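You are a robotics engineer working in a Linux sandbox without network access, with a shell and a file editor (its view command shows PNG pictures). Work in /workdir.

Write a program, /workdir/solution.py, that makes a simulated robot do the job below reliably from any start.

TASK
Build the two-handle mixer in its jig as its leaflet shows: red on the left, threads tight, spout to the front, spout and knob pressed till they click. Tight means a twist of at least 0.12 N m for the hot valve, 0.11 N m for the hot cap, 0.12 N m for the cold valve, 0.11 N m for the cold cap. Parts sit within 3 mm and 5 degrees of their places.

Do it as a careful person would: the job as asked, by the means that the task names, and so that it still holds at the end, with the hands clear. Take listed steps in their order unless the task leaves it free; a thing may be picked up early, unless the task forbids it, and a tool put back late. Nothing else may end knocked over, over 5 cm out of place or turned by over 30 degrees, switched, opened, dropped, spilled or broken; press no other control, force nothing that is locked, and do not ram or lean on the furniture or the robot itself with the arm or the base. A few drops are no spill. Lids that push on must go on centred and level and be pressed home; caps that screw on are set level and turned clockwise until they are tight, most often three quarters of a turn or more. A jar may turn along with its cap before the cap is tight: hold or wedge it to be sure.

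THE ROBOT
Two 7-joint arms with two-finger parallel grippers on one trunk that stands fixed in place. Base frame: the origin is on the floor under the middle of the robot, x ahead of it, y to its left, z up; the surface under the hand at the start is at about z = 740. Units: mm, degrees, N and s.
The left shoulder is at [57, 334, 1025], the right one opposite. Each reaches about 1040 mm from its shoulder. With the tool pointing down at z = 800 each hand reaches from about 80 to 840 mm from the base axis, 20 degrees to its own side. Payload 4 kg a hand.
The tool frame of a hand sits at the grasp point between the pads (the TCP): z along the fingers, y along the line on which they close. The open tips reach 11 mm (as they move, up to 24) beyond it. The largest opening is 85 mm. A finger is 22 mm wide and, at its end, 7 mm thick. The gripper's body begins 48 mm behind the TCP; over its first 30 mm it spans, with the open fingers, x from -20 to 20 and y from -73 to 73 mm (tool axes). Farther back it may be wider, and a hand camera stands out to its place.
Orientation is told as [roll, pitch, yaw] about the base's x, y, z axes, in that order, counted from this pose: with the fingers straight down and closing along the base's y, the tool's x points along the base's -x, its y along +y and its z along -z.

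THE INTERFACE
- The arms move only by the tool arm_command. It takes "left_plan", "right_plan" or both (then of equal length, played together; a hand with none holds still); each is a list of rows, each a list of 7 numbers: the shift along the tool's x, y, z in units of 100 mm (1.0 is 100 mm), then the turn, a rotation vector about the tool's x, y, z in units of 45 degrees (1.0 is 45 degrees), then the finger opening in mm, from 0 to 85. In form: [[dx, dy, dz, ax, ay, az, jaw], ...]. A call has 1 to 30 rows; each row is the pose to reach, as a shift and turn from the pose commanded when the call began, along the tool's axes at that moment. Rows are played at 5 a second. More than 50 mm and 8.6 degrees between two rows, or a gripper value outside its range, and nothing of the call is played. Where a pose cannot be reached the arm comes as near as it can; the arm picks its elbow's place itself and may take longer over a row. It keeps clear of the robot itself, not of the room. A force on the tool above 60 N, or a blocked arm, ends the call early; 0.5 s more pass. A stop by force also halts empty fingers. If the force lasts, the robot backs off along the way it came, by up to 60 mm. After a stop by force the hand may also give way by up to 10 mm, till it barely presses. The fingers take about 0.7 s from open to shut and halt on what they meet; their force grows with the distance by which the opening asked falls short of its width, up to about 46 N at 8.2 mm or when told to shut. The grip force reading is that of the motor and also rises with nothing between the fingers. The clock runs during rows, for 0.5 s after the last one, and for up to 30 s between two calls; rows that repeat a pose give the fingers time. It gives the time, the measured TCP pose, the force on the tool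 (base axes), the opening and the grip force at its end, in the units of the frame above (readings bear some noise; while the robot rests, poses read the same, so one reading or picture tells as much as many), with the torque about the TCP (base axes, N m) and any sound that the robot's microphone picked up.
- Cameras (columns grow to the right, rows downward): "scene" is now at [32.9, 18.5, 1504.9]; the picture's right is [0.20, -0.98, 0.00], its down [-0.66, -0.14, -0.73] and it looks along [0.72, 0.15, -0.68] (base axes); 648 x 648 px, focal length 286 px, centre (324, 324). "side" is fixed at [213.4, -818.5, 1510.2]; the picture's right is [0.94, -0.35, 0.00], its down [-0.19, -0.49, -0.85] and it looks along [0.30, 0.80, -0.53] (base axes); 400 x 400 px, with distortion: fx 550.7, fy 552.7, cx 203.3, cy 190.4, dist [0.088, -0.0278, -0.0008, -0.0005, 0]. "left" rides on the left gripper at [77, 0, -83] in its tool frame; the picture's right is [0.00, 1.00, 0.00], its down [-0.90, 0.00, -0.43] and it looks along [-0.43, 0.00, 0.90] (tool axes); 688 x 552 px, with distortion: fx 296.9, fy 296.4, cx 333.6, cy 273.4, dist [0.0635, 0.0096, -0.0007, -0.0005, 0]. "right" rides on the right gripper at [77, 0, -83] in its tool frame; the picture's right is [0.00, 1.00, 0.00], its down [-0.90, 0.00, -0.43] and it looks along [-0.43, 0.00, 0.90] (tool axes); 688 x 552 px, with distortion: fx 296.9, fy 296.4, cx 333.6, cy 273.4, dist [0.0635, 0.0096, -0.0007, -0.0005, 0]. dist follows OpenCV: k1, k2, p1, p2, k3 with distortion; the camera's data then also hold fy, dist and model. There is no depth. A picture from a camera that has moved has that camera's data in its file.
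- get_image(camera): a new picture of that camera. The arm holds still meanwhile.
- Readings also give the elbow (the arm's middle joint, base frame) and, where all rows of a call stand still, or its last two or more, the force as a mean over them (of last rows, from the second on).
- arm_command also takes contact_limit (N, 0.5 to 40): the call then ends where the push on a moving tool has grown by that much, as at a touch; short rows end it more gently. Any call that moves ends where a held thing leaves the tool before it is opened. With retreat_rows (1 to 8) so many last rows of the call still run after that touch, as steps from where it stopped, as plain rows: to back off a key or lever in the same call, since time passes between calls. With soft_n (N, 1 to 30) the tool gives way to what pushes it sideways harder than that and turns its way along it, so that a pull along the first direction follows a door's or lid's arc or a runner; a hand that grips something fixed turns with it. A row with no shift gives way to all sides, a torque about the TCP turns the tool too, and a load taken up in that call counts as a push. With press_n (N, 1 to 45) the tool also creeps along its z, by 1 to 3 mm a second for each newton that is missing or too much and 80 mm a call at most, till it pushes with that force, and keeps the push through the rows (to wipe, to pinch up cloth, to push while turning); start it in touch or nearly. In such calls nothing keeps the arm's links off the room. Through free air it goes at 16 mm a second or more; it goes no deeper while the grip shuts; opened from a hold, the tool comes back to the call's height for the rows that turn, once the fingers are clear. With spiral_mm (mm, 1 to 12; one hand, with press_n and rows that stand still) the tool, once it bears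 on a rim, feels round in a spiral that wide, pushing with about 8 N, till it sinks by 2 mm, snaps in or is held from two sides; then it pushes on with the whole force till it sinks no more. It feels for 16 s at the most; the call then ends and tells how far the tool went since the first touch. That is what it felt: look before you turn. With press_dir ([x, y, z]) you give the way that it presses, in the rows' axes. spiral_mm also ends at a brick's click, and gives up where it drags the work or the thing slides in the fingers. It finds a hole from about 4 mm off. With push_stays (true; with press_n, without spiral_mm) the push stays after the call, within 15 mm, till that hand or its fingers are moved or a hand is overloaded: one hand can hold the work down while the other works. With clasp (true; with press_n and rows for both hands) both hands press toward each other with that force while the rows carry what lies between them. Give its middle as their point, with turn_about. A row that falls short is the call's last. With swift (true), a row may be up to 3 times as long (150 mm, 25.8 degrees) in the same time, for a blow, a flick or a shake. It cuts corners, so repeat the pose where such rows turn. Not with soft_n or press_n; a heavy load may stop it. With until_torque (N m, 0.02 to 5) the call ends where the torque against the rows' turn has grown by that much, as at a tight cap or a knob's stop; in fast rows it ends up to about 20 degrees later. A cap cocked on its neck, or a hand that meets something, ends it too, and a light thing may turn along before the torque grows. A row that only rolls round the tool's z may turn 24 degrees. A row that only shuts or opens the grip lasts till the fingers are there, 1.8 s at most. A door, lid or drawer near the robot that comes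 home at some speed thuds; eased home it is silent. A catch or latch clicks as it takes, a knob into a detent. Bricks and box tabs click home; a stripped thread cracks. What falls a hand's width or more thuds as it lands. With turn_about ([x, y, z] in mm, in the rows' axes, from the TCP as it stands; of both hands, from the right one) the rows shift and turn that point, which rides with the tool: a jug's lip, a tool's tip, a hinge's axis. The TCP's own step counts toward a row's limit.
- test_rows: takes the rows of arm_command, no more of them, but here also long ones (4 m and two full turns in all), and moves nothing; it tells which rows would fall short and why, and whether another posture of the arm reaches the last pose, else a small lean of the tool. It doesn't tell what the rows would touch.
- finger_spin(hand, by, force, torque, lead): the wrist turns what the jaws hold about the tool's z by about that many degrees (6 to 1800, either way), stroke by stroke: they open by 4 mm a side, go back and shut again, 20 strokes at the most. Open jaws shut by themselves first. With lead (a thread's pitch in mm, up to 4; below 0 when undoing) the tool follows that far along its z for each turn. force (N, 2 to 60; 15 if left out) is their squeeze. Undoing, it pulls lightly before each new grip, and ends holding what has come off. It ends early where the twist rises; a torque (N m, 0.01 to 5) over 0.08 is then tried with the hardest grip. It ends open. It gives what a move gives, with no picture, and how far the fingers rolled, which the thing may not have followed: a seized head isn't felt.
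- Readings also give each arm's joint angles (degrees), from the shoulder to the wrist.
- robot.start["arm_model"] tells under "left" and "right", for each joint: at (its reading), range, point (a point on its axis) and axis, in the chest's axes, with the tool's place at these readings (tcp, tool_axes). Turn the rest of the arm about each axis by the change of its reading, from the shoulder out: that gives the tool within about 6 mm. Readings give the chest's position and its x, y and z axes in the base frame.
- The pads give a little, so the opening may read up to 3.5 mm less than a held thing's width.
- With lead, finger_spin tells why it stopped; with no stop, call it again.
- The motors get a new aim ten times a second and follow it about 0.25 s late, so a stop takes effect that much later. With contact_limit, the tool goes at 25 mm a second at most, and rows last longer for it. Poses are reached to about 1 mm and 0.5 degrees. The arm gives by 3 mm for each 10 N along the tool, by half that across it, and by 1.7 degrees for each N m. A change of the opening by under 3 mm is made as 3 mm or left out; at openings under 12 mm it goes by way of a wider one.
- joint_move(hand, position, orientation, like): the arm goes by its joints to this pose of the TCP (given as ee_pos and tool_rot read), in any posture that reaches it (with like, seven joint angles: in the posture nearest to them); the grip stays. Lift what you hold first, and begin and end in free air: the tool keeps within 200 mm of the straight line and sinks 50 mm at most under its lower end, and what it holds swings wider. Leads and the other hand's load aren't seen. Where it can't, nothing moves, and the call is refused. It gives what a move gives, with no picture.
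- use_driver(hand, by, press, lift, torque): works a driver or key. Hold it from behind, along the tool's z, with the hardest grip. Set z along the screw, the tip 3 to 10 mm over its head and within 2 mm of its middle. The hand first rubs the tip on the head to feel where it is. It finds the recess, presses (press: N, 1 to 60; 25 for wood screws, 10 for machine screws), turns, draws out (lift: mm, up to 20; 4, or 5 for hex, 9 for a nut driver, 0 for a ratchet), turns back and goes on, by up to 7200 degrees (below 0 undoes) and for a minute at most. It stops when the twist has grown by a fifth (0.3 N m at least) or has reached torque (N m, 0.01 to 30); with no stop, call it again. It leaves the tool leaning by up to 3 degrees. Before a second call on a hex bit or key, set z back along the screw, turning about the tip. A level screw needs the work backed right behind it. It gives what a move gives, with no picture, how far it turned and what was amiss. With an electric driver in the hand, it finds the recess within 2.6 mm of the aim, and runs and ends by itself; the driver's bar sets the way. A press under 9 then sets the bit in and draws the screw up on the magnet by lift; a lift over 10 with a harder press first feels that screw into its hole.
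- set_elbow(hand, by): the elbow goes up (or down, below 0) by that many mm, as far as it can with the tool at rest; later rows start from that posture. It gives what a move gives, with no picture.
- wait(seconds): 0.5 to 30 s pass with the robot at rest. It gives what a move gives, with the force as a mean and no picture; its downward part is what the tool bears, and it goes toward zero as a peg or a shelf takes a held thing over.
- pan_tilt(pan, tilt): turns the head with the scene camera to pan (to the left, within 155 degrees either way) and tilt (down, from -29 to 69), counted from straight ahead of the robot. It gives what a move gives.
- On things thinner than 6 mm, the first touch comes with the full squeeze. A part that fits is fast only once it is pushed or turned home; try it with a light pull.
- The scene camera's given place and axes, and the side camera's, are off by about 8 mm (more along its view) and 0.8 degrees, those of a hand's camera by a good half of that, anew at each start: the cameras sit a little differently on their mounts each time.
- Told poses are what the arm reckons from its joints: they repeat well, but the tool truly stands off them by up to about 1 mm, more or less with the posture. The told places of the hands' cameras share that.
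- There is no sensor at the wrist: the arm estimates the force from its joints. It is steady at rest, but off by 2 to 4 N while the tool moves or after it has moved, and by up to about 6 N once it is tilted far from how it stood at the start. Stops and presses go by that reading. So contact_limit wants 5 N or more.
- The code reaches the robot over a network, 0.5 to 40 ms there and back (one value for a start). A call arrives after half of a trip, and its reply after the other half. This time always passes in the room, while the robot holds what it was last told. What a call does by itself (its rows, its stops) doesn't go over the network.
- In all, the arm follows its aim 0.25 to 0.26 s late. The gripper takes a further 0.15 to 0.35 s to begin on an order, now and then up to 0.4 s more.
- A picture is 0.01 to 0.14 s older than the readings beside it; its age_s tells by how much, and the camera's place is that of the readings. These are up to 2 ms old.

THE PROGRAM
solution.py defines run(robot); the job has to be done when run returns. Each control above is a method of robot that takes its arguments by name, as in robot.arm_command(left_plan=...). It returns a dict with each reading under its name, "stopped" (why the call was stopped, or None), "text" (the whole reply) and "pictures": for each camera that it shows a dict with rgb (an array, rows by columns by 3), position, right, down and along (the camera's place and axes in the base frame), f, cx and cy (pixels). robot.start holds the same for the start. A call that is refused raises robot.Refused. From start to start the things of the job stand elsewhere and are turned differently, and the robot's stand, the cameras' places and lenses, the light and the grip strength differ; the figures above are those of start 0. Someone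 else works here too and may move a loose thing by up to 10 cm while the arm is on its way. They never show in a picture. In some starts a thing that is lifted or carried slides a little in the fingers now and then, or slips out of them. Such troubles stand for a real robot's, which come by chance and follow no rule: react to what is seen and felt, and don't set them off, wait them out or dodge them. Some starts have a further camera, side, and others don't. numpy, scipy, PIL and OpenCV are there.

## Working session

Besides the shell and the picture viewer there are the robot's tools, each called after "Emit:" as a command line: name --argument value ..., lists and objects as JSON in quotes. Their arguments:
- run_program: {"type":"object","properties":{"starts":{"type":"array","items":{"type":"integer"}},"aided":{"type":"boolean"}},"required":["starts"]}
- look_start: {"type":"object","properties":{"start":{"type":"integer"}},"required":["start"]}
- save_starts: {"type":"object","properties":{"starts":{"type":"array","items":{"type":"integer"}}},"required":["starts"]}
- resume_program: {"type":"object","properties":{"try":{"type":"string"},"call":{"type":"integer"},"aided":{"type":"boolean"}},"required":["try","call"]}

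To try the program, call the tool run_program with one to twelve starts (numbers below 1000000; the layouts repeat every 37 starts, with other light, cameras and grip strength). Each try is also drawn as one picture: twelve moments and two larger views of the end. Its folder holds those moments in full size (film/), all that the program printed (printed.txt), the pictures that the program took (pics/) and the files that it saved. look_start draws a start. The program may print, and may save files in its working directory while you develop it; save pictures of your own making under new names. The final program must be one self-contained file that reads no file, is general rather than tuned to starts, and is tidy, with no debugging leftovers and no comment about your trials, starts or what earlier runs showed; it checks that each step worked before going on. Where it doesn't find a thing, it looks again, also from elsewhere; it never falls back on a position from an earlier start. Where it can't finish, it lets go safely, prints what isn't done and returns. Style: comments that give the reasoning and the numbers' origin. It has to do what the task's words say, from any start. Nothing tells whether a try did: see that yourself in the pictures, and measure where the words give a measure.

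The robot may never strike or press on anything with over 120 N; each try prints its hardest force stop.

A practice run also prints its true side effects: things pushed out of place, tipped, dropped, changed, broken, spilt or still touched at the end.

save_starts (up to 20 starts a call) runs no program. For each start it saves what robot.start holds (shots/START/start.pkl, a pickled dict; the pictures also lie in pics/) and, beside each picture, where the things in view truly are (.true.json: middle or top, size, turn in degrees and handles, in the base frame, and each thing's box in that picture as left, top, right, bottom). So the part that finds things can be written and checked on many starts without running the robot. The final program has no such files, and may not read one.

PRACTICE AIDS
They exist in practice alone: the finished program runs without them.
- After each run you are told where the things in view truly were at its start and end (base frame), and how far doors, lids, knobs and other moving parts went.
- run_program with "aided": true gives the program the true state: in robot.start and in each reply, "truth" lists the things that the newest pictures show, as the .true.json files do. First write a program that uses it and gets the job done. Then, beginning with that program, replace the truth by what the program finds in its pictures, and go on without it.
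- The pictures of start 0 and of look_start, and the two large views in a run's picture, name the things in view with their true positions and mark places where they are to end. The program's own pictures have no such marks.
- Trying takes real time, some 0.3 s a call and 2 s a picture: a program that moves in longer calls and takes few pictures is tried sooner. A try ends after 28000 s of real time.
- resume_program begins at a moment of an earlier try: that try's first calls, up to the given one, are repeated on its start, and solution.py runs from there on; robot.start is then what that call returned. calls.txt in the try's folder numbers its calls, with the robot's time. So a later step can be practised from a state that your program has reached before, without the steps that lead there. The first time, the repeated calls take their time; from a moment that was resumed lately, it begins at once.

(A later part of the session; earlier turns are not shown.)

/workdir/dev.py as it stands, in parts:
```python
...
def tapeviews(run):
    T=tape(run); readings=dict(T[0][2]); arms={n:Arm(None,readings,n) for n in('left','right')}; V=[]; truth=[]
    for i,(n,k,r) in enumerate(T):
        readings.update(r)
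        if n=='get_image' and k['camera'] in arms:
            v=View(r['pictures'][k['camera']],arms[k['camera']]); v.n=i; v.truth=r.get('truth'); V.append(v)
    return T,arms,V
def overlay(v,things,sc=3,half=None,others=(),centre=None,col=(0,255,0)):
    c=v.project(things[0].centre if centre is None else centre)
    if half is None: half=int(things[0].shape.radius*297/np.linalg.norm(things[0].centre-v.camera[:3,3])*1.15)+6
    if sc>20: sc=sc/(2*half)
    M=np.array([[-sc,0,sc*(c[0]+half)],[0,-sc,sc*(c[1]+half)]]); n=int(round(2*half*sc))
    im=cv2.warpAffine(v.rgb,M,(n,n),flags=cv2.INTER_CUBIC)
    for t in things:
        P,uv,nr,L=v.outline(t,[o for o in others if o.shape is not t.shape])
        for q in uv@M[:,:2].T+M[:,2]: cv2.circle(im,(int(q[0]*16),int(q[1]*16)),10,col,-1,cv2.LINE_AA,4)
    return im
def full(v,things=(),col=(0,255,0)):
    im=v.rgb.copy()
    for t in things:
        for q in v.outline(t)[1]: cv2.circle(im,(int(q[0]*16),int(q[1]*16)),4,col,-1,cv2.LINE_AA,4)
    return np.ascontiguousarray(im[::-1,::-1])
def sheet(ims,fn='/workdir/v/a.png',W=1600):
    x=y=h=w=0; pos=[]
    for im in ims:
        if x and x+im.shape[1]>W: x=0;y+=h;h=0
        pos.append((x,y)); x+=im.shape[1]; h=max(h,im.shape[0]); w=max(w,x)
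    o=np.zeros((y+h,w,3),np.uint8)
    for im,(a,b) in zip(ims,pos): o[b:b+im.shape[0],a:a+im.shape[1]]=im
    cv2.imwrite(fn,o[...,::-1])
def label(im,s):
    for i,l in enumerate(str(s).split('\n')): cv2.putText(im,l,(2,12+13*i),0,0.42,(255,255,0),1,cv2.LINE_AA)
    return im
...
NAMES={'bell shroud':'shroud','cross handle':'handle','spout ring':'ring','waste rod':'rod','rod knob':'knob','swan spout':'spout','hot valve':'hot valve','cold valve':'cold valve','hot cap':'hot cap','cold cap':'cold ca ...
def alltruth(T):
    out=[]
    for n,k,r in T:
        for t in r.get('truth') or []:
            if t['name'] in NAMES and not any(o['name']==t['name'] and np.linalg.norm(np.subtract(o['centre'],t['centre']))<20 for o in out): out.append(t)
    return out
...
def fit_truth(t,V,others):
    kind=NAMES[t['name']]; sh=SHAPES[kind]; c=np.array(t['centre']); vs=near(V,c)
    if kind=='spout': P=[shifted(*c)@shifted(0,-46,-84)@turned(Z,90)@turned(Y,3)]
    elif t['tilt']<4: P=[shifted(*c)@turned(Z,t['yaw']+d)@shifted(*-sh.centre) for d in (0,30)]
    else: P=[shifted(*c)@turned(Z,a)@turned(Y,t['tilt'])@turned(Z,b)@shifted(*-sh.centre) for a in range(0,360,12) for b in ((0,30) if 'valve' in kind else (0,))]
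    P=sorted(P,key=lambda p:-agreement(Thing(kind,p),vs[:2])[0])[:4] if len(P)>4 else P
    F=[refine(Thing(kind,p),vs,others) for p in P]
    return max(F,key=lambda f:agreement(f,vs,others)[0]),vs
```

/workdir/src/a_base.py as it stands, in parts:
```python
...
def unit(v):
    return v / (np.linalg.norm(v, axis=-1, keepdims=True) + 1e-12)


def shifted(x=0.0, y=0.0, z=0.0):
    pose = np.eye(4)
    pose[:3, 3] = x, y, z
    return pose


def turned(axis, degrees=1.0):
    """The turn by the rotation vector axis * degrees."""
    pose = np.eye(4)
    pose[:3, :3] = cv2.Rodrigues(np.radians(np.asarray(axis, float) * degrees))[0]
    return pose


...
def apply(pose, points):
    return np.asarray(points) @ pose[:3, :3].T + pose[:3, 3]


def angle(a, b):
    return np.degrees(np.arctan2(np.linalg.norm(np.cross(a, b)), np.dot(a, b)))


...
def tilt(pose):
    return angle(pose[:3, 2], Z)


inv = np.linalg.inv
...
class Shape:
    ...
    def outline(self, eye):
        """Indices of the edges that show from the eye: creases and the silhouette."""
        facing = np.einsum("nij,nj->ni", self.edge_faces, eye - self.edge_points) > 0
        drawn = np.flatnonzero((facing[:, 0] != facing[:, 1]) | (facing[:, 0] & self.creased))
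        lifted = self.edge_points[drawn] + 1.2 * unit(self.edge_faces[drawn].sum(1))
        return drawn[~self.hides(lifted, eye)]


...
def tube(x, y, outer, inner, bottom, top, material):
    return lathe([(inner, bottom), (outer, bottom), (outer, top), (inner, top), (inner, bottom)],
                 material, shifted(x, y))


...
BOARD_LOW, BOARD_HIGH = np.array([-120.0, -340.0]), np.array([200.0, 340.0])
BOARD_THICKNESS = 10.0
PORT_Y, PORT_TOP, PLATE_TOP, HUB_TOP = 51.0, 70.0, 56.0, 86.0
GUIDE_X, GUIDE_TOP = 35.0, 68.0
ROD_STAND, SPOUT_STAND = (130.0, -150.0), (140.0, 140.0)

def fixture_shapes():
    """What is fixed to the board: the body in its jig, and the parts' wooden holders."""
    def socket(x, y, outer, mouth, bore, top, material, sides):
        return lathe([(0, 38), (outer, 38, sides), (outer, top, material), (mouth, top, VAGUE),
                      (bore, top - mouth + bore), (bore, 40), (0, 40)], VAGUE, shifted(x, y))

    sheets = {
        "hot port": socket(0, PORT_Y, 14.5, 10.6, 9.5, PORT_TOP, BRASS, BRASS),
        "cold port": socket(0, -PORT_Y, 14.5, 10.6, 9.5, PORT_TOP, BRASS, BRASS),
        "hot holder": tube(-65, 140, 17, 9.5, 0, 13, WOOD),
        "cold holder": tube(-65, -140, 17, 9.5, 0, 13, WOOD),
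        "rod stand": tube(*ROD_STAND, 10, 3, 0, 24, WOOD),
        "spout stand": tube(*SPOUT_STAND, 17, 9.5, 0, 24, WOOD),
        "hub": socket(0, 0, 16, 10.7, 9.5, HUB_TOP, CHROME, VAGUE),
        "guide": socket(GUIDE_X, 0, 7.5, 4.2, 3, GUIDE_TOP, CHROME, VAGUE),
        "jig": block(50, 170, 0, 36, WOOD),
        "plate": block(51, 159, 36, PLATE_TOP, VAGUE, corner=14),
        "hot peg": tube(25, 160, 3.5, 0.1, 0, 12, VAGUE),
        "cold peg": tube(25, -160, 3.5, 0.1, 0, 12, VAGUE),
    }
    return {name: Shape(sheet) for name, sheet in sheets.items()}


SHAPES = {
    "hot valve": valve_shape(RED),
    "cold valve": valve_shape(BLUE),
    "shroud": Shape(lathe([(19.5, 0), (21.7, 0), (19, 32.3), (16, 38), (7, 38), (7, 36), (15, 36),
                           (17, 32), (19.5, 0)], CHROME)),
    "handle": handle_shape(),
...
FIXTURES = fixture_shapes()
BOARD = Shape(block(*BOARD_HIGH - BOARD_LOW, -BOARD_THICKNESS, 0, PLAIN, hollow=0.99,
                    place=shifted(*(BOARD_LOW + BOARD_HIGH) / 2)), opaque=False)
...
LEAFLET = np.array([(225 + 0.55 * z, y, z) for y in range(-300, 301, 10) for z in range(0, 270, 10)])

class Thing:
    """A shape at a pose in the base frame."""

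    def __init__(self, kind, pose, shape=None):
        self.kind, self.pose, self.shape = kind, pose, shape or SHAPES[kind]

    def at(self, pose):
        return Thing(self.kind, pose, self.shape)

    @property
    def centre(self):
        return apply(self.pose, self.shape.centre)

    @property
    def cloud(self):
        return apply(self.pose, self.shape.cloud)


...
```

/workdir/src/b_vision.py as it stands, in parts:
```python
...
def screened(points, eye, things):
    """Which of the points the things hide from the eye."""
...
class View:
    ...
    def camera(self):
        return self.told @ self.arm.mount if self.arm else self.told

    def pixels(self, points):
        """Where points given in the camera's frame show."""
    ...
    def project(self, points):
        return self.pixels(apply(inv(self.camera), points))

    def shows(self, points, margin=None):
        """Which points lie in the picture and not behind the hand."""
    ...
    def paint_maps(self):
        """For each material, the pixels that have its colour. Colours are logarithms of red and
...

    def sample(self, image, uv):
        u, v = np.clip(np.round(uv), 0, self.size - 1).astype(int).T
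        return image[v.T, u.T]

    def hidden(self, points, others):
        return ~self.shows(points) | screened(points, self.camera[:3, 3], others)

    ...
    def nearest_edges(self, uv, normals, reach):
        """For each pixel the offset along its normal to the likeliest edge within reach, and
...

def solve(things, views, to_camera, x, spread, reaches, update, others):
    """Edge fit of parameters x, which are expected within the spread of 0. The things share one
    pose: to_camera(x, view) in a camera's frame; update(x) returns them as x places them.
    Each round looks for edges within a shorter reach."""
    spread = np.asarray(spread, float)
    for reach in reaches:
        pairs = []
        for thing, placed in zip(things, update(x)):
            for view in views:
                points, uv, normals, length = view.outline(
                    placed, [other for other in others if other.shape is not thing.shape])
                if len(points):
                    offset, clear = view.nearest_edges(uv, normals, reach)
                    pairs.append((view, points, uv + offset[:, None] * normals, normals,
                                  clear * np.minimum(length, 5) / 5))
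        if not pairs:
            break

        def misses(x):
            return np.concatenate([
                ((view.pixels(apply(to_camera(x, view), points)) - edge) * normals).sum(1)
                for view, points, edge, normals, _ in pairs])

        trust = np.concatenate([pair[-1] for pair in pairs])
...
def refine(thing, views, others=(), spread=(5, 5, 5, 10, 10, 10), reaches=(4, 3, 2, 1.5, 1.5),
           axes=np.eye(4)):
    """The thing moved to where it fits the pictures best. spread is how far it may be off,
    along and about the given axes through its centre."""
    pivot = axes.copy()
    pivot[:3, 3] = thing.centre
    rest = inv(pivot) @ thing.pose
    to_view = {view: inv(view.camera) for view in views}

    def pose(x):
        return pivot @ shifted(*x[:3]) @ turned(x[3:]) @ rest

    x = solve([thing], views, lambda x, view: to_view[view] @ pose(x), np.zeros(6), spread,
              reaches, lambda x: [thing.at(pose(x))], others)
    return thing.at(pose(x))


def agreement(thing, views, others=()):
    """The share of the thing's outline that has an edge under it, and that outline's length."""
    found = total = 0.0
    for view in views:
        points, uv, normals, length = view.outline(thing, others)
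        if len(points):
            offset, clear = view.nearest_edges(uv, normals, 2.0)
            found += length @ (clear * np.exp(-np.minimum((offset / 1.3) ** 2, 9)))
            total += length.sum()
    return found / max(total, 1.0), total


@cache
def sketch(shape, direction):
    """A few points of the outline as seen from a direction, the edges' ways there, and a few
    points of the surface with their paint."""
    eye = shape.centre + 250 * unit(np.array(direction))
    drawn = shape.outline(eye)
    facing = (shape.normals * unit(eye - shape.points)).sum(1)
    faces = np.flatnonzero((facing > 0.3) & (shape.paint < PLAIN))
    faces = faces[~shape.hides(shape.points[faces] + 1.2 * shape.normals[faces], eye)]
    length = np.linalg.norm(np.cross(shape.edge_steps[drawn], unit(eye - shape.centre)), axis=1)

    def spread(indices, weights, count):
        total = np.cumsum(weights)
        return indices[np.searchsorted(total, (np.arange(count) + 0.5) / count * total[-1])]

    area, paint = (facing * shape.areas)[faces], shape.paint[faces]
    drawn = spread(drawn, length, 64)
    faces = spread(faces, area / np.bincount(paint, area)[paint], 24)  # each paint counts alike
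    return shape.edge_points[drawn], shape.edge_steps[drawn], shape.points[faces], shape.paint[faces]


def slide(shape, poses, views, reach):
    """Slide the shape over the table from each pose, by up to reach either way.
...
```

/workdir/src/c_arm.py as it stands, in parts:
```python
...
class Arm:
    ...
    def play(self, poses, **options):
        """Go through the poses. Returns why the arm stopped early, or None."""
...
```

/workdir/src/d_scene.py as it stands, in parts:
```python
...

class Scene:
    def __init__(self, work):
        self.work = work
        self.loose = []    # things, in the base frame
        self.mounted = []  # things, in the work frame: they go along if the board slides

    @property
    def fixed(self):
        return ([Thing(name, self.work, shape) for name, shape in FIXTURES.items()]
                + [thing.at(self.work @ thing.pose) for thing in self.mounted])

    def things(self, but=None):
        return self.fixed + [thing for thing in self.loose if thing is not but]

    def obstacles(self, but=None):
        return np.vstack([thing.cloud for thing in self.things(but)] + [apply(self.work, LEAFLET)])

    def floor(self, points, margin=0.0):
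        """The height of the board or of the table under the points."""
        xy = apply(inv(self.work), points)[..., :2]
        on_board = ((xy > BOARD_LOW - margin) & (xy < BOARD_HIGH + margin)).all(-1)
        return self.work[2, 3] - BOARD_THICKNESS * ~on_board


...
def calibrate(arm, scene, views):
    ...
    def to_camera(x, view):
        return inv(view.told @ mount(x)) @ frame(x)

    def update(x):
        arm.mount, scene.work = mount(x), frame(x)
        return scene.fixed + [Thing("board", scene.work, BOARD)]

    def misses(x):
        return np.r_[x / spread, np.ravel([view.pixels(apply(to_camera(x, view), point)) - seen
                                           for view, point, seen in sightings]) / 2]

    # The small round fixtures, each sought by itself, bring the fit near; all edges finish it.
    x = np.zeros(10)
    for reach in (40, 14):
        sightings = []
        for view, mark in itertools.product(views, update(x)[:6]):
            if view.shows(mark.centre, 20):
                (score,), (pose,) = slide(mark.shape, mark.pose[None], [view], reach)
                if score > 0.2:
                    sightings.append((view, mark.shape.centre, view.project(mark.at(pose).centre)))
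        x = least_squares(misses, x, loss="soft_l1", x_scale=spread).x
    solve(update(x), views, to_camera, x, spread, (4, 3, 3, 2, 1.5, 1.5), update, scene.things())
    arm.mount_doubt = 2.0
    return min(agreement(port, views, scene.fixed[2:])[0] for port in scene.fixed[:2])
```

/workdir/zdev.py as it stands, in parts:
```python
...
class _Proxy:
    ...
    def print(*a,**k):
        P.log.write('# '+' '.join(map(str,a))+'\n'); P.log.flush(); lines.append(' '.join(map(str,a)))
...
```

View /workdir/v/a.png

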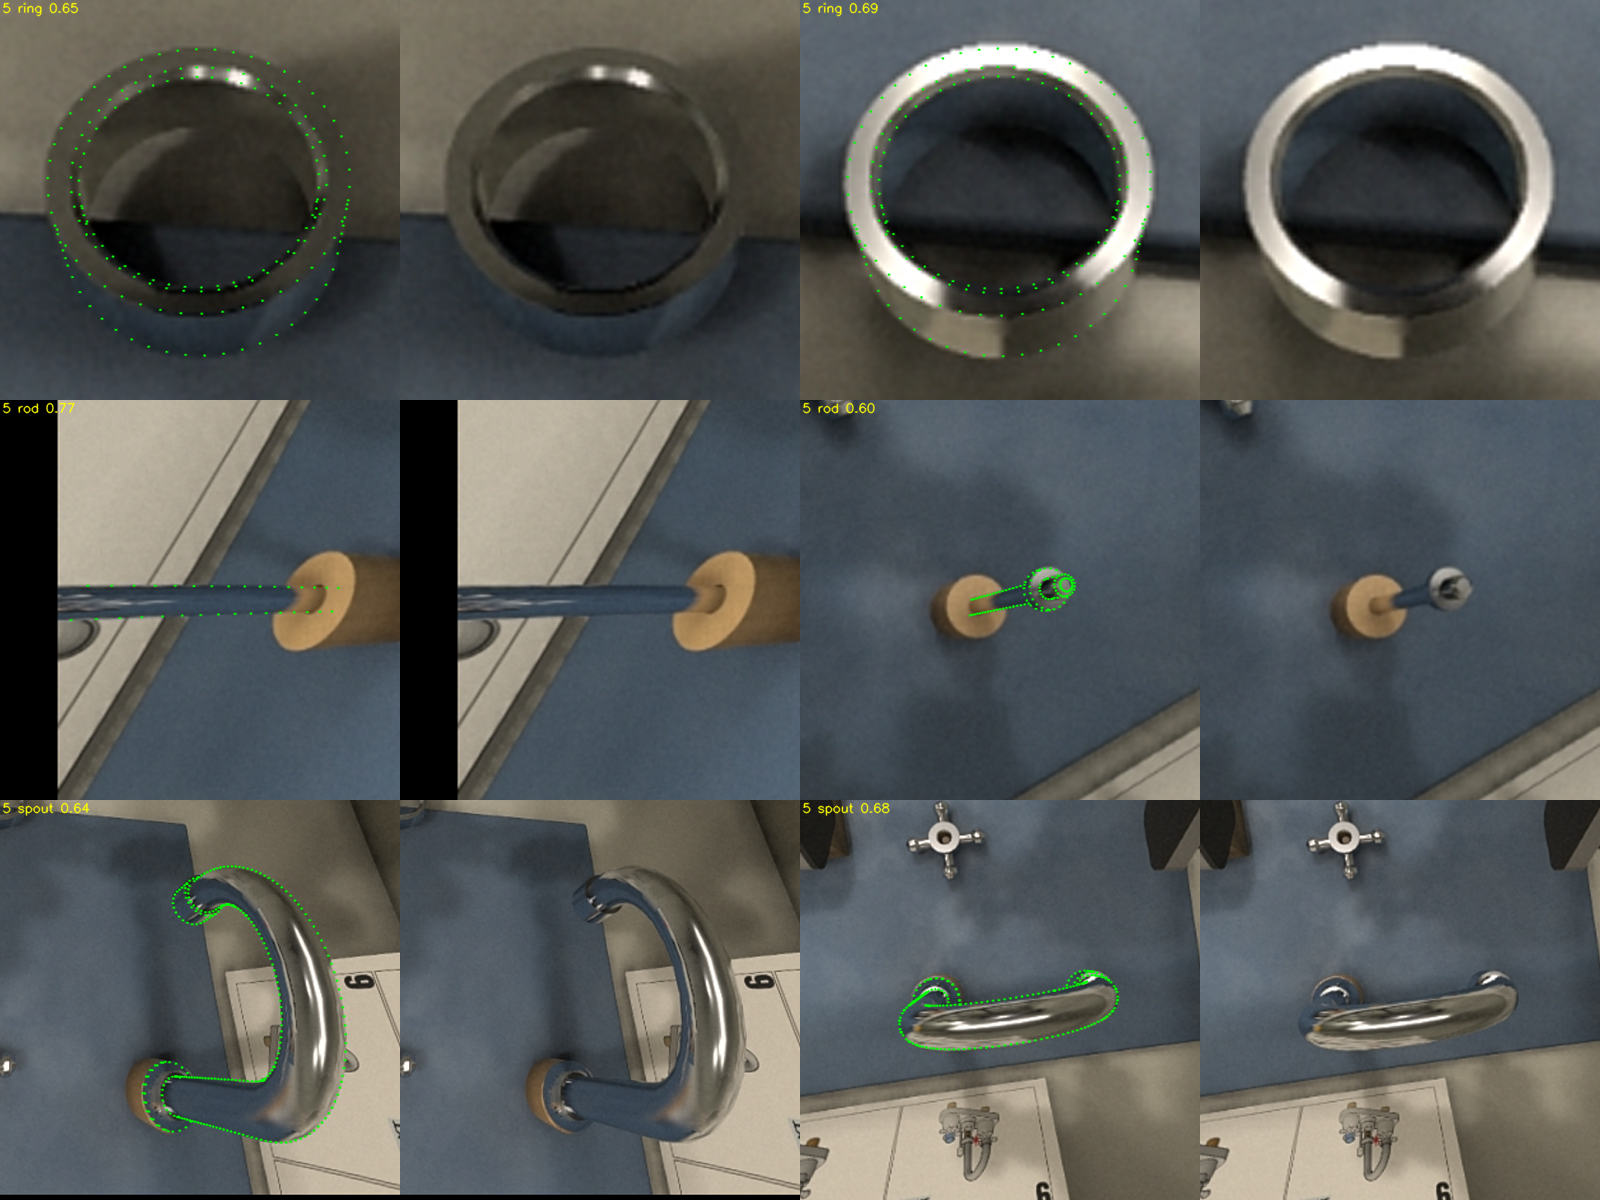

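```bash
cd /workdir; python - <<'E'
s=open('src/b_vision.py').read()
# solve: things given in a common frame
old=s[s.index("def solve("):s.index("        if not pairs:")]
new='''def solve(things, views, to_camera, x, spread, reaches, update, others):
    """Edge fit of parameters x, which are expected within the spread of 0. The things are given
    in one frame, which to_camera(x, view) takes to a camera's and update(x) to the base's.
    Each round looks for edges within a shorter reach."""
    spread = np.asarray(spread, float)
    for reach in reaches:
        pairs, frame = [], update(x)
        for thing, view in itertools.product(things, views):
            placed = thing.at(frame @ thing.pose)
            points, uv, normals, length = view.outline(
                placed, [other for other in others if other.tag is not thing.tag])
            if len(points):
                offset, clear = view.nearest_edges(uv, normals, reach)
                pairs.append((view, apply(thing.pose, points), uv + offset[:, None] * normals,
                              normals, clear * np.minimum(length, 5) / 5))
'''
s=s.replace(old,new)
s=s.replace('''    x = solve([thing], views, lambda x, view: to_view[view] @ pose(x), np.zeros(6), spread,
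              reaches, lambda x: [thing.at(pose(x))], others)''','''    x = solve([thing.at(np.eye(4))], views, lambda x, view: to_view[view] @ pose(x), np.zeros(6),
              spread, reaches, pose, others)''')
old=s[s.index("def agreement("):s.index("@cache\ndef sketch")]
new='''def agreement(thing, views, others=()):
    """The share of the thing's visible outline that has an edge under it."""
    others = [other for other in others if other.tag is not thing.tag]
    found = total = 0.0
    for view in views:
        points, uv, normals, length = view.outline(thing, others)
        if len(points):
            offset, clear = view.nearest_edges(uv, normals, 2.0)
            found += length @ (clear * np.exp(-np.minimum((offset / 1.3) ** 2, 9)))
            total += length.sum()
    return found / max(total, 40.0)  # under 40 pixels of outline prove little


def likeness(thing, views, others=()):
    """The agreement of the outline, lessened by the share of the surface that is off colour."""
    others = [other for other in others if other.tag is not thing.tag]
    right = []
    for view in views:
        eye = apply(inv(thing.pose), view.camera[:3, 3]) - thing.shape.centre
        _, _, faces, paint = sketch(thing.shape, tuple(np.round(8 * unit(eye))))
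        faces = apply(thing.pose, faces)
        seen = ~view.hidden(faces, others)
        u, v = np.round(view.project(faces[seen])).astype(int).T
        right += list(view.paint_maps[paint[seen], v, u] / 255)
    return agreement(thing, views, others) * sum(right) / max(len(right), 4)


'''
s=s.replace(old,new)
s=s.replace('''    def sample(self''','''    def strangeness(self, known, points):
        """How many edges that the known things don't account for lie round each point: their
        length in a square of 30 mm, in units of its side."""
        edges = self.edges.copy()
        for thing in known:
            cloud = apply(inv(self.camera) @ thing.pose, thing.shape.cloud)
            uv = self.pixels(cloud[cloud[:, 2] > 30]).astype(np.int32)
            for u, v in uv[((uv > -5) & (uv < self.size + 5)).all(1)].tolist():
                cv2.circle(edges, (u, v), 4, 0, -1)
        total = cv2.integral(edges)
        half = 15 * self.focal[0] / np.linalg.norm(points - self.camera[:3, 3], axis=1)[:, None]
        (u0, v0), (u1, v1) = (np.clip(self.project(points) + d, 0, self.size).astype(int).T
                              for d in (-half, half))
        return (total[v1, u1] - total[v0, u1] - total[v1, u0] + total[v0, u0]) / (2 * half[:, 0])

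    def sample(self''')
open('src/b_vision.py','w').write(s)

s=open('src/a_base.py').read()
old=s[s.index("class Thing:"):s.index("    @property\n    def centre(self):\n        return apply(self.pose")]
new='''class Thing:
    """A shape at a pose. Its tag stays the same wherever it is put."""

    def __init__(self, kind, pose, shape=None, tag=None):
        self.kind, self.pose, self.shape = kind, pose, shape or SHAPES[kind]
        self.tag = tag or object()

    def at(self, pose):
        return Thing(self.kind, pose, self.shape, self.tag)

'''
s=s.replace(old,new)
open('src/a_base.py','w').write(s)

s=open('src/d_scene.py').read()
old=s[s.index("class Scene:"):s.index("    def floor(")]
new='''class Scene:
    def __init__(self, work):
        self.work = work
        self.loose = []  # in the base frame
        # In the work frame, so that they go along if the board slides:
        self.board = Thing("board", np.eye(4), BOARD)
        self.fixtures = {name: Thing(name, np.eye(4), shape) for name, shape in FIXTURES.items()}
        self.mounted = {}

    def placed(self, *things):
        return [thing.at(self.work @ thing.pose) for thing in things]

    @property
    def fixed(self):
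        return self.placed(*self.fixtures.values(), *self.mounted.values())

    def things(self, but=None):
        return [thing for thing in self.fixed + self.loose if not but or thing.tag is not but.tag]

    def obstacles(self, but=None):
        return np.vstack([thing.cloud for thing in self.things(but)] + [apply(self.work, LEAFLET)])

'''
s=s.replace(old,new)
s=s.replace('''        return scene.fixed + [Thing("board", scene.work, BOARD)]
''','''        return scene.work
''')
s=s.replace("itertools.product(views, update(x)[:6]):","itertools.product(views, scene.fixed[:6]):")
s=s.replace('''        x = least_squares(misses, x, loss="soft_l1", x_scale=spread).x
    solve(update(x), views, to_camera, x, spread, (4, 3, 3, 2, 1.5, 1.5), update, scene.things())''','''        x = least_squares(misses, x, loss="soft_l1", x_scale=spread).x
        update(x)
    solve([scene.board, *scene.fixtures.values()], views, to_camera, x, spread,
          (4, 3, 3, 2, 1.5, 1.5), update, scene.things())''')
s=s.replace("agreement(port, views, scene.fixed[2:])[0] for port","agreement(port, views, scene.fixed) for port")
open('src/d_scene.py','w').write(s)
s=open('dev.py').read()
s=s.replace("vs[:2])[0])","vs[:2]))").replace("agreement(f,vs,others)[0]","agreement(f,vs,others)").replace("o.shape is not t.shape","o.tag is not t.tag")
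open('dev.py','w').write(s)
E
cat > src/e_search.py <<'E'


# ------------------------------------------------------------------------------------------
# Finding the parts.
# ------------------------------------------------------------------------------------------
CELL = 20.0
# The turn about its axis after which a part looks the same; the round ones aren't listed.
PERIOD = {"hot valve": 60, "cold valve": 60, "handle": 90, "spout": 360}
# How each part can lie on a level top, as turns from upright. The ring is the same both ways up.
UPRIGHT, ON_SIDE, UPSIDE_DOWN = np.eye(4), turned(Y, 90), turned(Y, 180)
LIES = {
    "hot valve": [UPRIGHT, ON_SIDE],
    "cold valve": [UPRIGHT, ON_SIDE],
    "shroud": [UPRIGHT, turned(Y, 95), UPSIDE_DOWN],
    "handle": [UPRIGHT, UPSIDE_DOWN],
    "hot cap": [UPRIGHT, ON_SIDE, UPSIDE_DOWN],
    "cold cap": [UPRIGHT, ON_SIDE, UPSIDE_DOWN],
    "rod": [turned(Y, 88)],
    "knob": [UPRIGHT, ON_SIDE, UPSIDE_DOWN],
    "ring": [UPRIGHT, ON_SIDE],
    "spout": [turned(X, 93), turned(X, -93)],
}
STANDS = {"rod": ROD_STAND, "spout": SPOUT_STAND}


def spins(kind, period):
    """Turns about z so close together that no point of the part moves by more than 6 mm."""
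    count = int(period / min(20, np.degrees(6 / SHAPES[kind].radius))) + 1
    return [turned(Z, period * k / count) for k in range(count)]


@cache
def attitudes(kind, tip=(0, 0, 0)):
    """The part in all its lies and headings and then tipped by a rotation vector, with its
    centre over the origin and its lowest point at z = 0."""
    shape = SHAPES[kind]
    poses = np.array([turned(tip) @ spin @ lie @ shifted(*-shape.centre) for lie in LIES[kind]
                      for spin in spins(kind, PERIOD.get(kind, 0) if abs(lie[2, 2]) > 0.9 else 360)])
    poses[:, 2, 3] = -(poses[:, 2, :3] @ shape.cloud.T).min(1)
    return poses


def resting_poses(kind, x, y):
    """In the work frame: on the board, on the table, leaning on the board's edge, on the body."""
    inside = np.r_[(x, y) - BOARD_LOW, BOARD_HIGH - (x, y)]
    outward = np.array([-X, -Y, X, Y])[inside.argmin()]
    options = [(0, (0, 0, 0))] * bool(inside.min() > -CELL)
    options += [(-BOARD_THICKNESS, (0, 0, 0))] * bool(inside.min() < CELL)
    options += [(PLATE_TOP, (0, 0, 0))] * bool(abs(x) < 30 and abs(y) < 85)
    if abs(inside.min()) < SHAPES[kind].radius + CELL / 2:
        options += [(-BOARD_THICKNESS, tuple(tip * np.cross(Z, outward))) for tip in (12, 24, 36)]
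    return np.concatenate([shifted(x, y, z) @ attitudes(kind, tip) for z, tip in options])


def views_of(point, views, known, count):
    """The nearest views that show the point, from different sides."""
    showing = [view for view in views if view.shows(point, 6)
               and not screened(point[None], view.camera[:3, 3], known)[0]]
    rays = {view: view.camera[:3, 3] - point for view in showing}
    chosen = []
    while rays and len(chosen) < count:
        chosen.append(min(rays, key=lambda view: np.linalg.norm(rays[view]) + sum(
            150 * np.exp(-(angle(rays[view], other.camera[:3, 3] - point) / 20) ** 2)
            for other in chosen)))
        del rays[chosen[-1]]
    return chosen


def busy_cells(scene, views, known):
    """A grid over the table, in the work frame, and where all views show something unknown."""
    grid = np.moveaxis(np.mgrid[-400:221:CELL, -600:601:CELL, 5:6], 0, -1)[:, :, 0]
    points = apply(scene.work, grid.reshape(-1, 3))
    strange = np.full((len(views), len(points)), np.inf)
    for row, view in zip(strange, views):
        seen = (~view.hidden(points, known)
                & (np.linalg.norm(points - view.camera[:3, 3], axis=1) < 480))
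        row[seen] = view.strangeness(known + scene.placed(scene.board), points[seen])
    count = np.isfinite(strange).sum(0)
    most = np.sort(strange, 0)[count // 3, np.arange(len(points))]  # a third may be in shadow
    return grid, ((count > 1) & (most > 0.5)).reshape(grid.shape[:2])


def candidates(kind, scene, views, known, grid, busy):
    """The part fitted to the few places where it matches best, with their scores."""
    shape = SHAPES[kind]
    busy = ndimage.maximum_filter(busy, 1 + 2 * int(shape.radius / 2 / CELL))
    trials = [(resting_poses(kind, x, y), CELL / 2) for x, y, _ in grid[busy]]
    if kind in STANDS:
        trials.append((shifted(*STANDS[kind]) @ np.array(spins(kind, PERIOD.get(kind, 0))), 2))
    rough = []
    for poses, reach in trials:
        poses = scene.work @ poses
        near = views_of(apply(poses[0], shape.centre), views, known, 3)
        if len(near) > 1:
            scores, poses = slide(shape, poses, near, reach)
            rough += [(scores[k], Thing(kind, poses[k])) for k in np.argsort(-scores)[:3]]
    rough.sort(key=lambda pair: -pair[0])
    tried, found = [], []
    for score, thing in rough:
        close = [other for other in tried if np.linalg.norm(other.centre - thing.centre) < 15]
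        if score > 0.1 and len(tried) < 12 and len(close) < 3:
            tried.append(thing)
            near = views_of(thing.centre, views, known, 4) or views
            thing = refine(thing, near, known, (3, 3, 2, 8, 8, 8))
            found.append((likeness(thing, near, known), thing, score))
    return found
E
cat > t12.py <<'E'
exec(open('dev.py').read())
M=pickle.load(open('v/mounts.pkl','rb'))
def load(s):
    T,arms,V=tapeviews(f'018_start{s}')
    scene=Scene(M[s,'left','work']); S=[]
    for n,k in (('left',11),('right',9)):
        a=arms[n]; a.mount=M[s,n]; a.mount_doubt=2; vs=[v for v in V if v.arm is a][:k]; S+=vs
        g=apply(scene.work, np.mgrid[-80:160:10, -300:300:10, :1].reshape(3, -1).T)
        a.board_colour=np.median(np.vstack([v.sample(v.rgb,v.project(g[v.shows(g)])) for v in vs[:5]]),0)
    return T,scene,S
if __name__=='__main__':
  for s in map(int,sys.argv[1].split(',')):
    T,scene,S=load(s); tr=alltruth(T); t0=time.time()
    grid,busy=busy_cells(scene,S,scene.fixed); print(s,'busy',busy.sum(),round(time.time()-t0,1))
    for kind in SHAPES:
        t0=time.time(); F=sorted(candidates(kind,scene,S,scene.fixed,grid,busy),key=lambda f:-f[0]); out=[];seen=[]
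        for l,th,sc in F:
            if any(np.linalg.norm(th.centre-c)<12 for c in seen): continue
            seen.append(th.centre)
            t=min(tr,key=lambda t:np.linalg.norm(th.centre-t['centre'])); d=np.linalg.norm(th.centre-t['centre'])
            out.append(f"{l:.2f}/{sc:.2f} "+(f"OK{d:.1f} {tilt(th.pose):.0f}/{t['tilt']}" if NAMES[t['name']]==kind and d<8 else NAMES[t['name']] if d<30 else str(apply(inv(scene.work),th.centre).round())))
        print(f'  {kind} {time.time()-t0:.0f}s:',' | '.join(out[:4]))
E
export OMP_NUM_THREADS=1 OPENBLAS_NUM_THREADS=1; python t12.py 11,6
```

```text
11 busy 163 1.2
  hot valve 6s: 0.50/0.51 OK1.4 90/90 | 0.12/0.16 [ 178. -390.    3.] | 0.09/0.11 [  87. -426.    1.] | 0.08/0.12 [ 168. -367.    8.]
  cold valve 5s: 0.24/0.13 hot valve | 0.12/0.16 [ 178. -390.    3.] | 0.09/0.11 [  87. -426.    1.] | 0.08/0.12 [ 168. -367.    8.]
  shroud 4s: 0.76/0.70 OK0.6 0/0 | 0.67/0.54 OK1.1 18/18 | 0.42/0.47 ring | 0.33/0.46 [229.  35.  18.]
  handle 5s: 0.52/0.49 OK0.8 2/0 | 0.41/0.59 OK0.8 1/0 | 0.27/0.37 [ 198. -113.   10.] | 0.25/0.37 [ 199. -134.   10.]
  hot cap 3s: 0.73/0.60 OK1.6 88/89 | 0.22/0.54 hot valve
  cold cap 3s: 0.59/0.70 OK0.8 1/0
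  rod 10s: 0.60/0.63 [ 217. -109.   -2.] | 0.59/0.67 [ 216. -132.   -2.] | 0.53/0.62 [216.  30.  -1.] | 0.52/0.64 [215. -32.  -1.]
  knob 3s: 0.64/0.58 OK1.2 89/90 | 0.29/0.37 [228. 148.   2.] | 0.26/0.36 [ 212. -125.    2.] | 0.24/0.36 [227. 136.   3.]
  ring 4s: 0.75/0.79 OK0.5 0/0 | 0.43/0.44 [197. -62.   9.] | 0.37/0.50 [ 197. -115.    8.] | 0.33/0.46 [226.  33.   7.]
  spout 60s: 0.14/0.27 [ -18. -510.    4.] | 0.14/0.31 [170.  48.  46.] | 0.13/0.27 [ -28. -490.    3.] | 0.11/0.28 [169.  12.  47.]
6 busy 159 1.1
  hot valve 4s: 0.51/0.51 OK1.5 89/90 | 0.11/0.11 [  92. -428.   -0.] | 0.11/0.11 [ 108. -429.   -0.] | 0.09/0.11 [ 168. -386.    8.]
  cold valve 4s: 0.25/0.13 hot valve | 0.11/0.11 [  92. -428.   -0.] | 0.11/0.11 [ 108. -429.   -0.] | 0.09/0.11 [ 168. -386.    8.]
  shroud 3s: 0.69/0.68 OK1.8 0/0 | 0.55/0.57 OK3.3 0/0 | 0.34/0.36 [ 230. -101.   17.] | 0.31/0.41 [230.  30.  18.]
  handle 3s: 0.36/0.55 OK1.1 2/0 | 0.34/0.48 OK0.7 2/0 | 0.23/0.36 [198. -75.  12.] | 0.22/0.36 [229.  23.   8.]
  hot cap 2s: 0.58/0.56 OK1.2 41/40 | 0.23/0.27 hot valve
  cold cap 2s: 0.60/0.64 OK3.5 1/0
  rod 9s: 0.57/0.60 [218.  25.  -4.] | 0.50/0.60 [219. -12.  -5.] | 0.49/0.59 [220.   4.  -5.] | 0.49/0.59 [218. -50.  -5.]
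  knob 3s: 0.44/0.51 OK2.8 1/0 | 0.24/0.36 [224.  17.   1.] | 0.23/0.35 [222.  -8.   2.] | 0.21/0.34 [209. -84.  -1.]
  ring 3s: 0.66/0.72 OK0.9 1/0 | 0.29/0.41 shroud | 0.27/0.47 [198.  34.   9.] | 0.24/0.46 [227.  31.   7.]
  spout 50s: 0.16/0.25 [206. -81.  24.] | 0.15/0.25 [ -20. -494.    3.] | 0.15/0.28 [221.  58.  16.] | 0.13/0.25 [211.  64.  22.]
```

```bash
cd /workdir; python - <<'E'
s=open('src/e_search.py').read()
s=s.replace('''STANDS = {"rod": ROD_STAND, "spout": SPOUT_STAND}
''','''# Where a part stands if it is in its holder; the spout's weight tips it by the holder's play.
STANDS = {"hot valve": (0, HOT_HOLDER), "cold valve": (0, COLD_HOLDER), "rod": (0, ROD_STAND),
          "spout": (3, SPOUT_STAND)}
LIKELY = 0.28  # a part's likeness is 0.35 to 0.8 at its true pose, and under 0.25 on clutter
''')
s=s.replace("np.mgrid[-400:221:CELL,","np.mgrid[-400:181:CELL,")
old=s[s.index("def candidates("):]
new='''def candidates(kind, trials, views, known):
    """The part fitted to the few places where it matches best, with its likeness there.
    A trial is a list of poses round one place and how far to slide them."""
    shape, rough = SHAPES[kind], []
    for poses, reach in trials:
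        near = views_of(apply(poses[0], shape.centre), views, known, 3)
        if len(near) > 1:
            scores, poses = slide(shape, poses, near, reach)
            rough += [(scores[k], Thing(kind, poses[k]), near) for k in np.argsort(-scores)[:3]]
    tried, found = [], []
    for score, thing, near in sorted(rough, key=lambda entry: -entry[0]):
        close = [other for other in tried if np.linalg.norm(other.centre - thing.centre) < 15]
        if score > 0.1 and len(tried) < 12 and len(close) < 3:
            tried.append(thing)
            near = views_of(thing.centre, views, known, 4) or near
            thing = refine(thing, near, known, (3, 3, 2, 8, 8, 8))
            found.append((likeness(thing, near, known), thing))
    return found


def overlap(a, b):
    """The share of the smaller thing that lies in or right at the other."""
    small, large = sorted((a, b), key=lambda thing: len(thing.shape.cloud))
    return (cKDTree(large.cloud).query(small.cloud, distance_upper_bound=4)[0] < 4).mean()


def search(kinds, scene, views):
    """Add to the scene what the views show of these parts. Returns the kinds not found."""
    missing = list(kinds)

    def adopt(trials):
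        known = scene.things()
        found = [pair for kind in trials for pair in candidates(kind, trials[kind], views, known)]
        for score, thing in sorted(found, key=lambda pair: -pair[0]):
            if (score > LIKELY and thing.kind in missing
                    and all(overlap(thing, other) < 0.25 for other in scene.loose)):
                scene.loose.append(thing)
                missing.remove(thing.kind)

    adopt({kind: [(scene.work @ shifted(*place) @ spins(kind, PERIOD.get(kind, 0))
                   @ turned(Y, droop), 2)]
           for kind, (droop, place) in STANDS.items() if kind in missing})
    grid, busy = busy_cells(scene, views, scene.things())
    adopt({kind: [(scene.work @ resting_poses(kind, x, y), CELL / 2) for x, y, _ in grid[
        ndimage.maximum_filter(busy, 1 + 2 * int(SHAPES[kind].radius / 2 / CELL))]]
           for kind in missing})
    return missing
'''
s=s.replace(old,new)
s=s.replace("return [turned(Z, period * k / count) for k in range(count)]","return np.array([turned(Z, period * k / count) for k in range(count)])")
open('src/e_search.py','w').write(s)
s=open('src/a_base.py').read()
s=s.replace("ROD_STAND, SPOUT_STAND = (130.0, -150.0), (140.0, 140.0)","HOT_HOLDER, COLD_HOLDER = (-65.0, 140.0), (-65.0, -140.0)\nROD_STAND, SPOUT_STAND = (130.0, -150.0), (140.0, 140.0)")
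s=s.replace("tube(-65, 140, 17","tube(*HOT_HOLDER, 17").replace("tube(-65, -140, 17","tube(*COLD_HOLDER, 17")
open('src/a_base.py','w').write(s)
s=open('t12.py').read()
s=s[:s.index("    grid,busy=")]+'''    miss=search(list(SHAPES)+['shroud','handle'],scene,S); out=[]
    for th in scene.loose:
        t=min(tr,key=lambda t:np.linalg.norm(th.centre-t['centre'])); d=np.linalg.norm(th.centre-t['centre'])
        l=likeness(th,views_of(th.centre,S,scene.things(th),4),scene.things())
        out.append(f"{th.kind} {l:.2f} "+(f"{d:.1f}"+(f" {tilt(th.pose):.0f}/{t['tilt']}" if abs(tilt(th.pose)-t['tilt'])>3 else '') if NAMES[t['name']]==th.kind and d<8 else 'WRONG '+str(apply(inv(scene.work),th.centre).round())))
    print(s,f'{time.time()-t0:.0f}s',miss,', '.join(out),flush=True)
'''
open('t12.py','w').write(s)
E
export OMP_NUM_THREADS=1 OPENBLAS_NUM_THREADS=1; python t12.py 1,3,5,6 > v/o1.txt 2>&1 & python t12.py 7,11,13,25,26; wait; cat v/o1.txt
```

```text
7 61s ['spout'] cold valve 0.56 1.8, hot valve 0.43 1.0, rod 0.35 2.6, shroud 0.75 1.6, shroud 0.75 0.7, ring 0.72 1.0, hot cap 0.72 0.8, cold cap 0.67 1.7, knob 0.61 2.9 94/90, handle 0.44 1.0, handle 0.32 0.7 179/0
11 19s [] cold valve 0.52 1.5, spout 0.52 2.2, rod 0.36 0.5, shroud 0.76 0.6, ring 0.75 0.5, hot cap 0.73 1.6, shroud 0.67 1.1, knob 0.64 1.2, cold cap 0.59 0.8, handle 0.39 0.8, hot valve 0.50 1.4, handle 0.41 0.8
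13 17s [] cold valve 0.53 1.9, spout 0.47 2.8, rod 0.36 2.1, shroud 0.76 1.6, knob 0.69 1.8, ring 0.65 1.5, hot cap 0.62 1.5, shroud 0.54 1.8, cold cap 0.50 1.5, handle 0.00 2.1 178/0, handle 0.38 2.1 178/0, hot valve 0.32 1.0
25 18s [] spout 0.52 3.5, cold valve 0.46 2.1, rod 0.31 1.5, cold cap 0.60 2.0 179/0, shroud 0.59 1.7, ring 0.55 2.2, shroud 0.60 2.0, knob 0.54 1.7 86/90, hot cap 0.50 1.9 6/0, handle 0.49 1.9 178/0, handle 0.45 2.5 178/0, hot valve 0.45 1.6
26 16s [] spout 0.49 2.0, cold valve 0.46 1.2, rod 0.42 1.8, knob 0.66 1.9, shroud 0.65 1.5, ring 0.64 2.0, cold cap 0.61 1.5, shroud 0.59 2.2, hot valve 0.57 2.1, hot cap 0.54 2.1 6/0, handle 0.47 2.2 178/0, handle 0.36 1.8
1 66s ['spout'] cold valve 0.50 1.4, rod 0.39 2.1, hot cap 0.79 2.3, shroud 0.76 2.0, cold cap 0.74 1.6, knob 0.72 1.2, shroud 0.70 1.5, ring 0.58 1.1, handle 0.48 1.8 178/0, hot valve 0.50 1.5, handle 0.00 0.6
3 19s ['hot cap'] spout 0.55 3.4, cold valve 0.40 1.1, rod 0.28 2.3, ring 0.68 1.6, knob 0.59 0.4, shroud 0.57 1.7, cold cap 0.55 2.2, shroud 0.54 0.9, hot valve 0.49 1.4, handle 0.43 1.2 180/0, handle 0.43 1.3
5 18s [] spout 0.50 5.3, cold valve 0.43 0.4, rod 0.31 2.2 4/0, shroud 0.71 2.1, shroud 0.63 2.0, cold cap 0.67 1.4, ring 0.64 2.7, knob 0.57 2.1, hot valve 0.50 3.3, handle 0.00 2.4 178/0, hot cap 0.65 2.6, handle 0.35 2.0 3/0
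6 23s [] spout 0.42 2.0, cold valve 0.34 3.5, shroud 0.69 1.8, ring 0.66 0.9, cold cap 0.60 3.5, hot cap 0.58 1.2, shroud 0.55 3.3, hot valve 0.51 1.5, knob 0.44 2.8, rod 0.43 WRONG [ 42. 340.  -3.], handle 0.36 1.1, handle 0.34 0.7
```

```bash
cd /workdir; cat > t13.py <<'E'
exec(open('t12.py').read().split("if __name__")[0])
ims=[]
for s,kind in ((7,'spout'),(1,'spout'),(3,'hot cap'),(6,'rod')):
    T,scene,S=load(s); t=[t for t in alltruth(T) if NAMES[t['name']]==kind][0]
    th,_=fit_truth(t,S,scene.fixed); vs=views_of(th.centre,S,scene.fixed,4)
    print(s,kind,t['centre'],apply(inv(scene.work),th.centre),t['tilt'],[v.n for v in vs],likeness(th,vs,scene.fixed),agreement(th,vs,scene.fixed),[round(v.strangeness(scene.fixed+scene.placed(scene.board),th.centre[None])[0],2) for v in vs])
    if kind in STANDS:
        P=scene.work@shifted(*STANDS[kind][1])@spins(kind,PERIOD.get(kind,0))@turned(Y,STANDS[kind][0]); print([v.n for v in views_of(apply(P[0],th.shape.centre),S,scene.fixed,3)],[(round(a,2),b.centre) for a,b in candidates(kind,[(P,2)],S,scene.fixed)])
    ims+=[label(overlay(v,[th],300,others=scene.fixed),f'{s} {v.n}') for v in vs]
sheet(ims,W=1200)
E
python t13.py
```

```text
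7 spout [840.0, 336.0, 834.0] [141.15 185.32  82.6 ] 3 [19, 21, 12, 58] 0.5043079538099544 0.5191405406867178 [1.4, 2.37, 1.21, 0.08]
[19, 12, 56] [(0.19, array([797.59, 305.26, 832.32])), (0.2, array([796.03, 303.48, 830.08])), (0.18, array([795.05, 291.82, 832.59]))]
1 spout [790.0, 187.0, 834.0] [140.68 185.52  82.26] 3 [19, 21, 54, 62] 0.542181189737072 0.5539677373400518 [1.17, 2.87, 0.67, 1.32]
[19, 12, 54] [(0.25, array([750.52, 163.37, 834.77])), (0.2, array([745.7 , 148.8 , 833.69])), (0.21, array([744.46, 146.41, 833.5 ]))]
3 hot cap [615.0, 370.0, 757.0] [-32.86 320.54   9.79] 0 [22, 18, 20, 16] 0.6174836224951418 0.6239834501003538 [6.5, 4.88, 2.3, 2.37]
6 rod [730.0, -200.0, 797.0] [ 131.09 -150.1    49.51] 0 [72, 70, 59, 6] 0.28055364502992164 0.33006311179990777 [3.7, 1.3, 3.28, 2.97]
[72, 70, 59] [(0.27, array([ 730.77, -199.54,  799.29]))]
```

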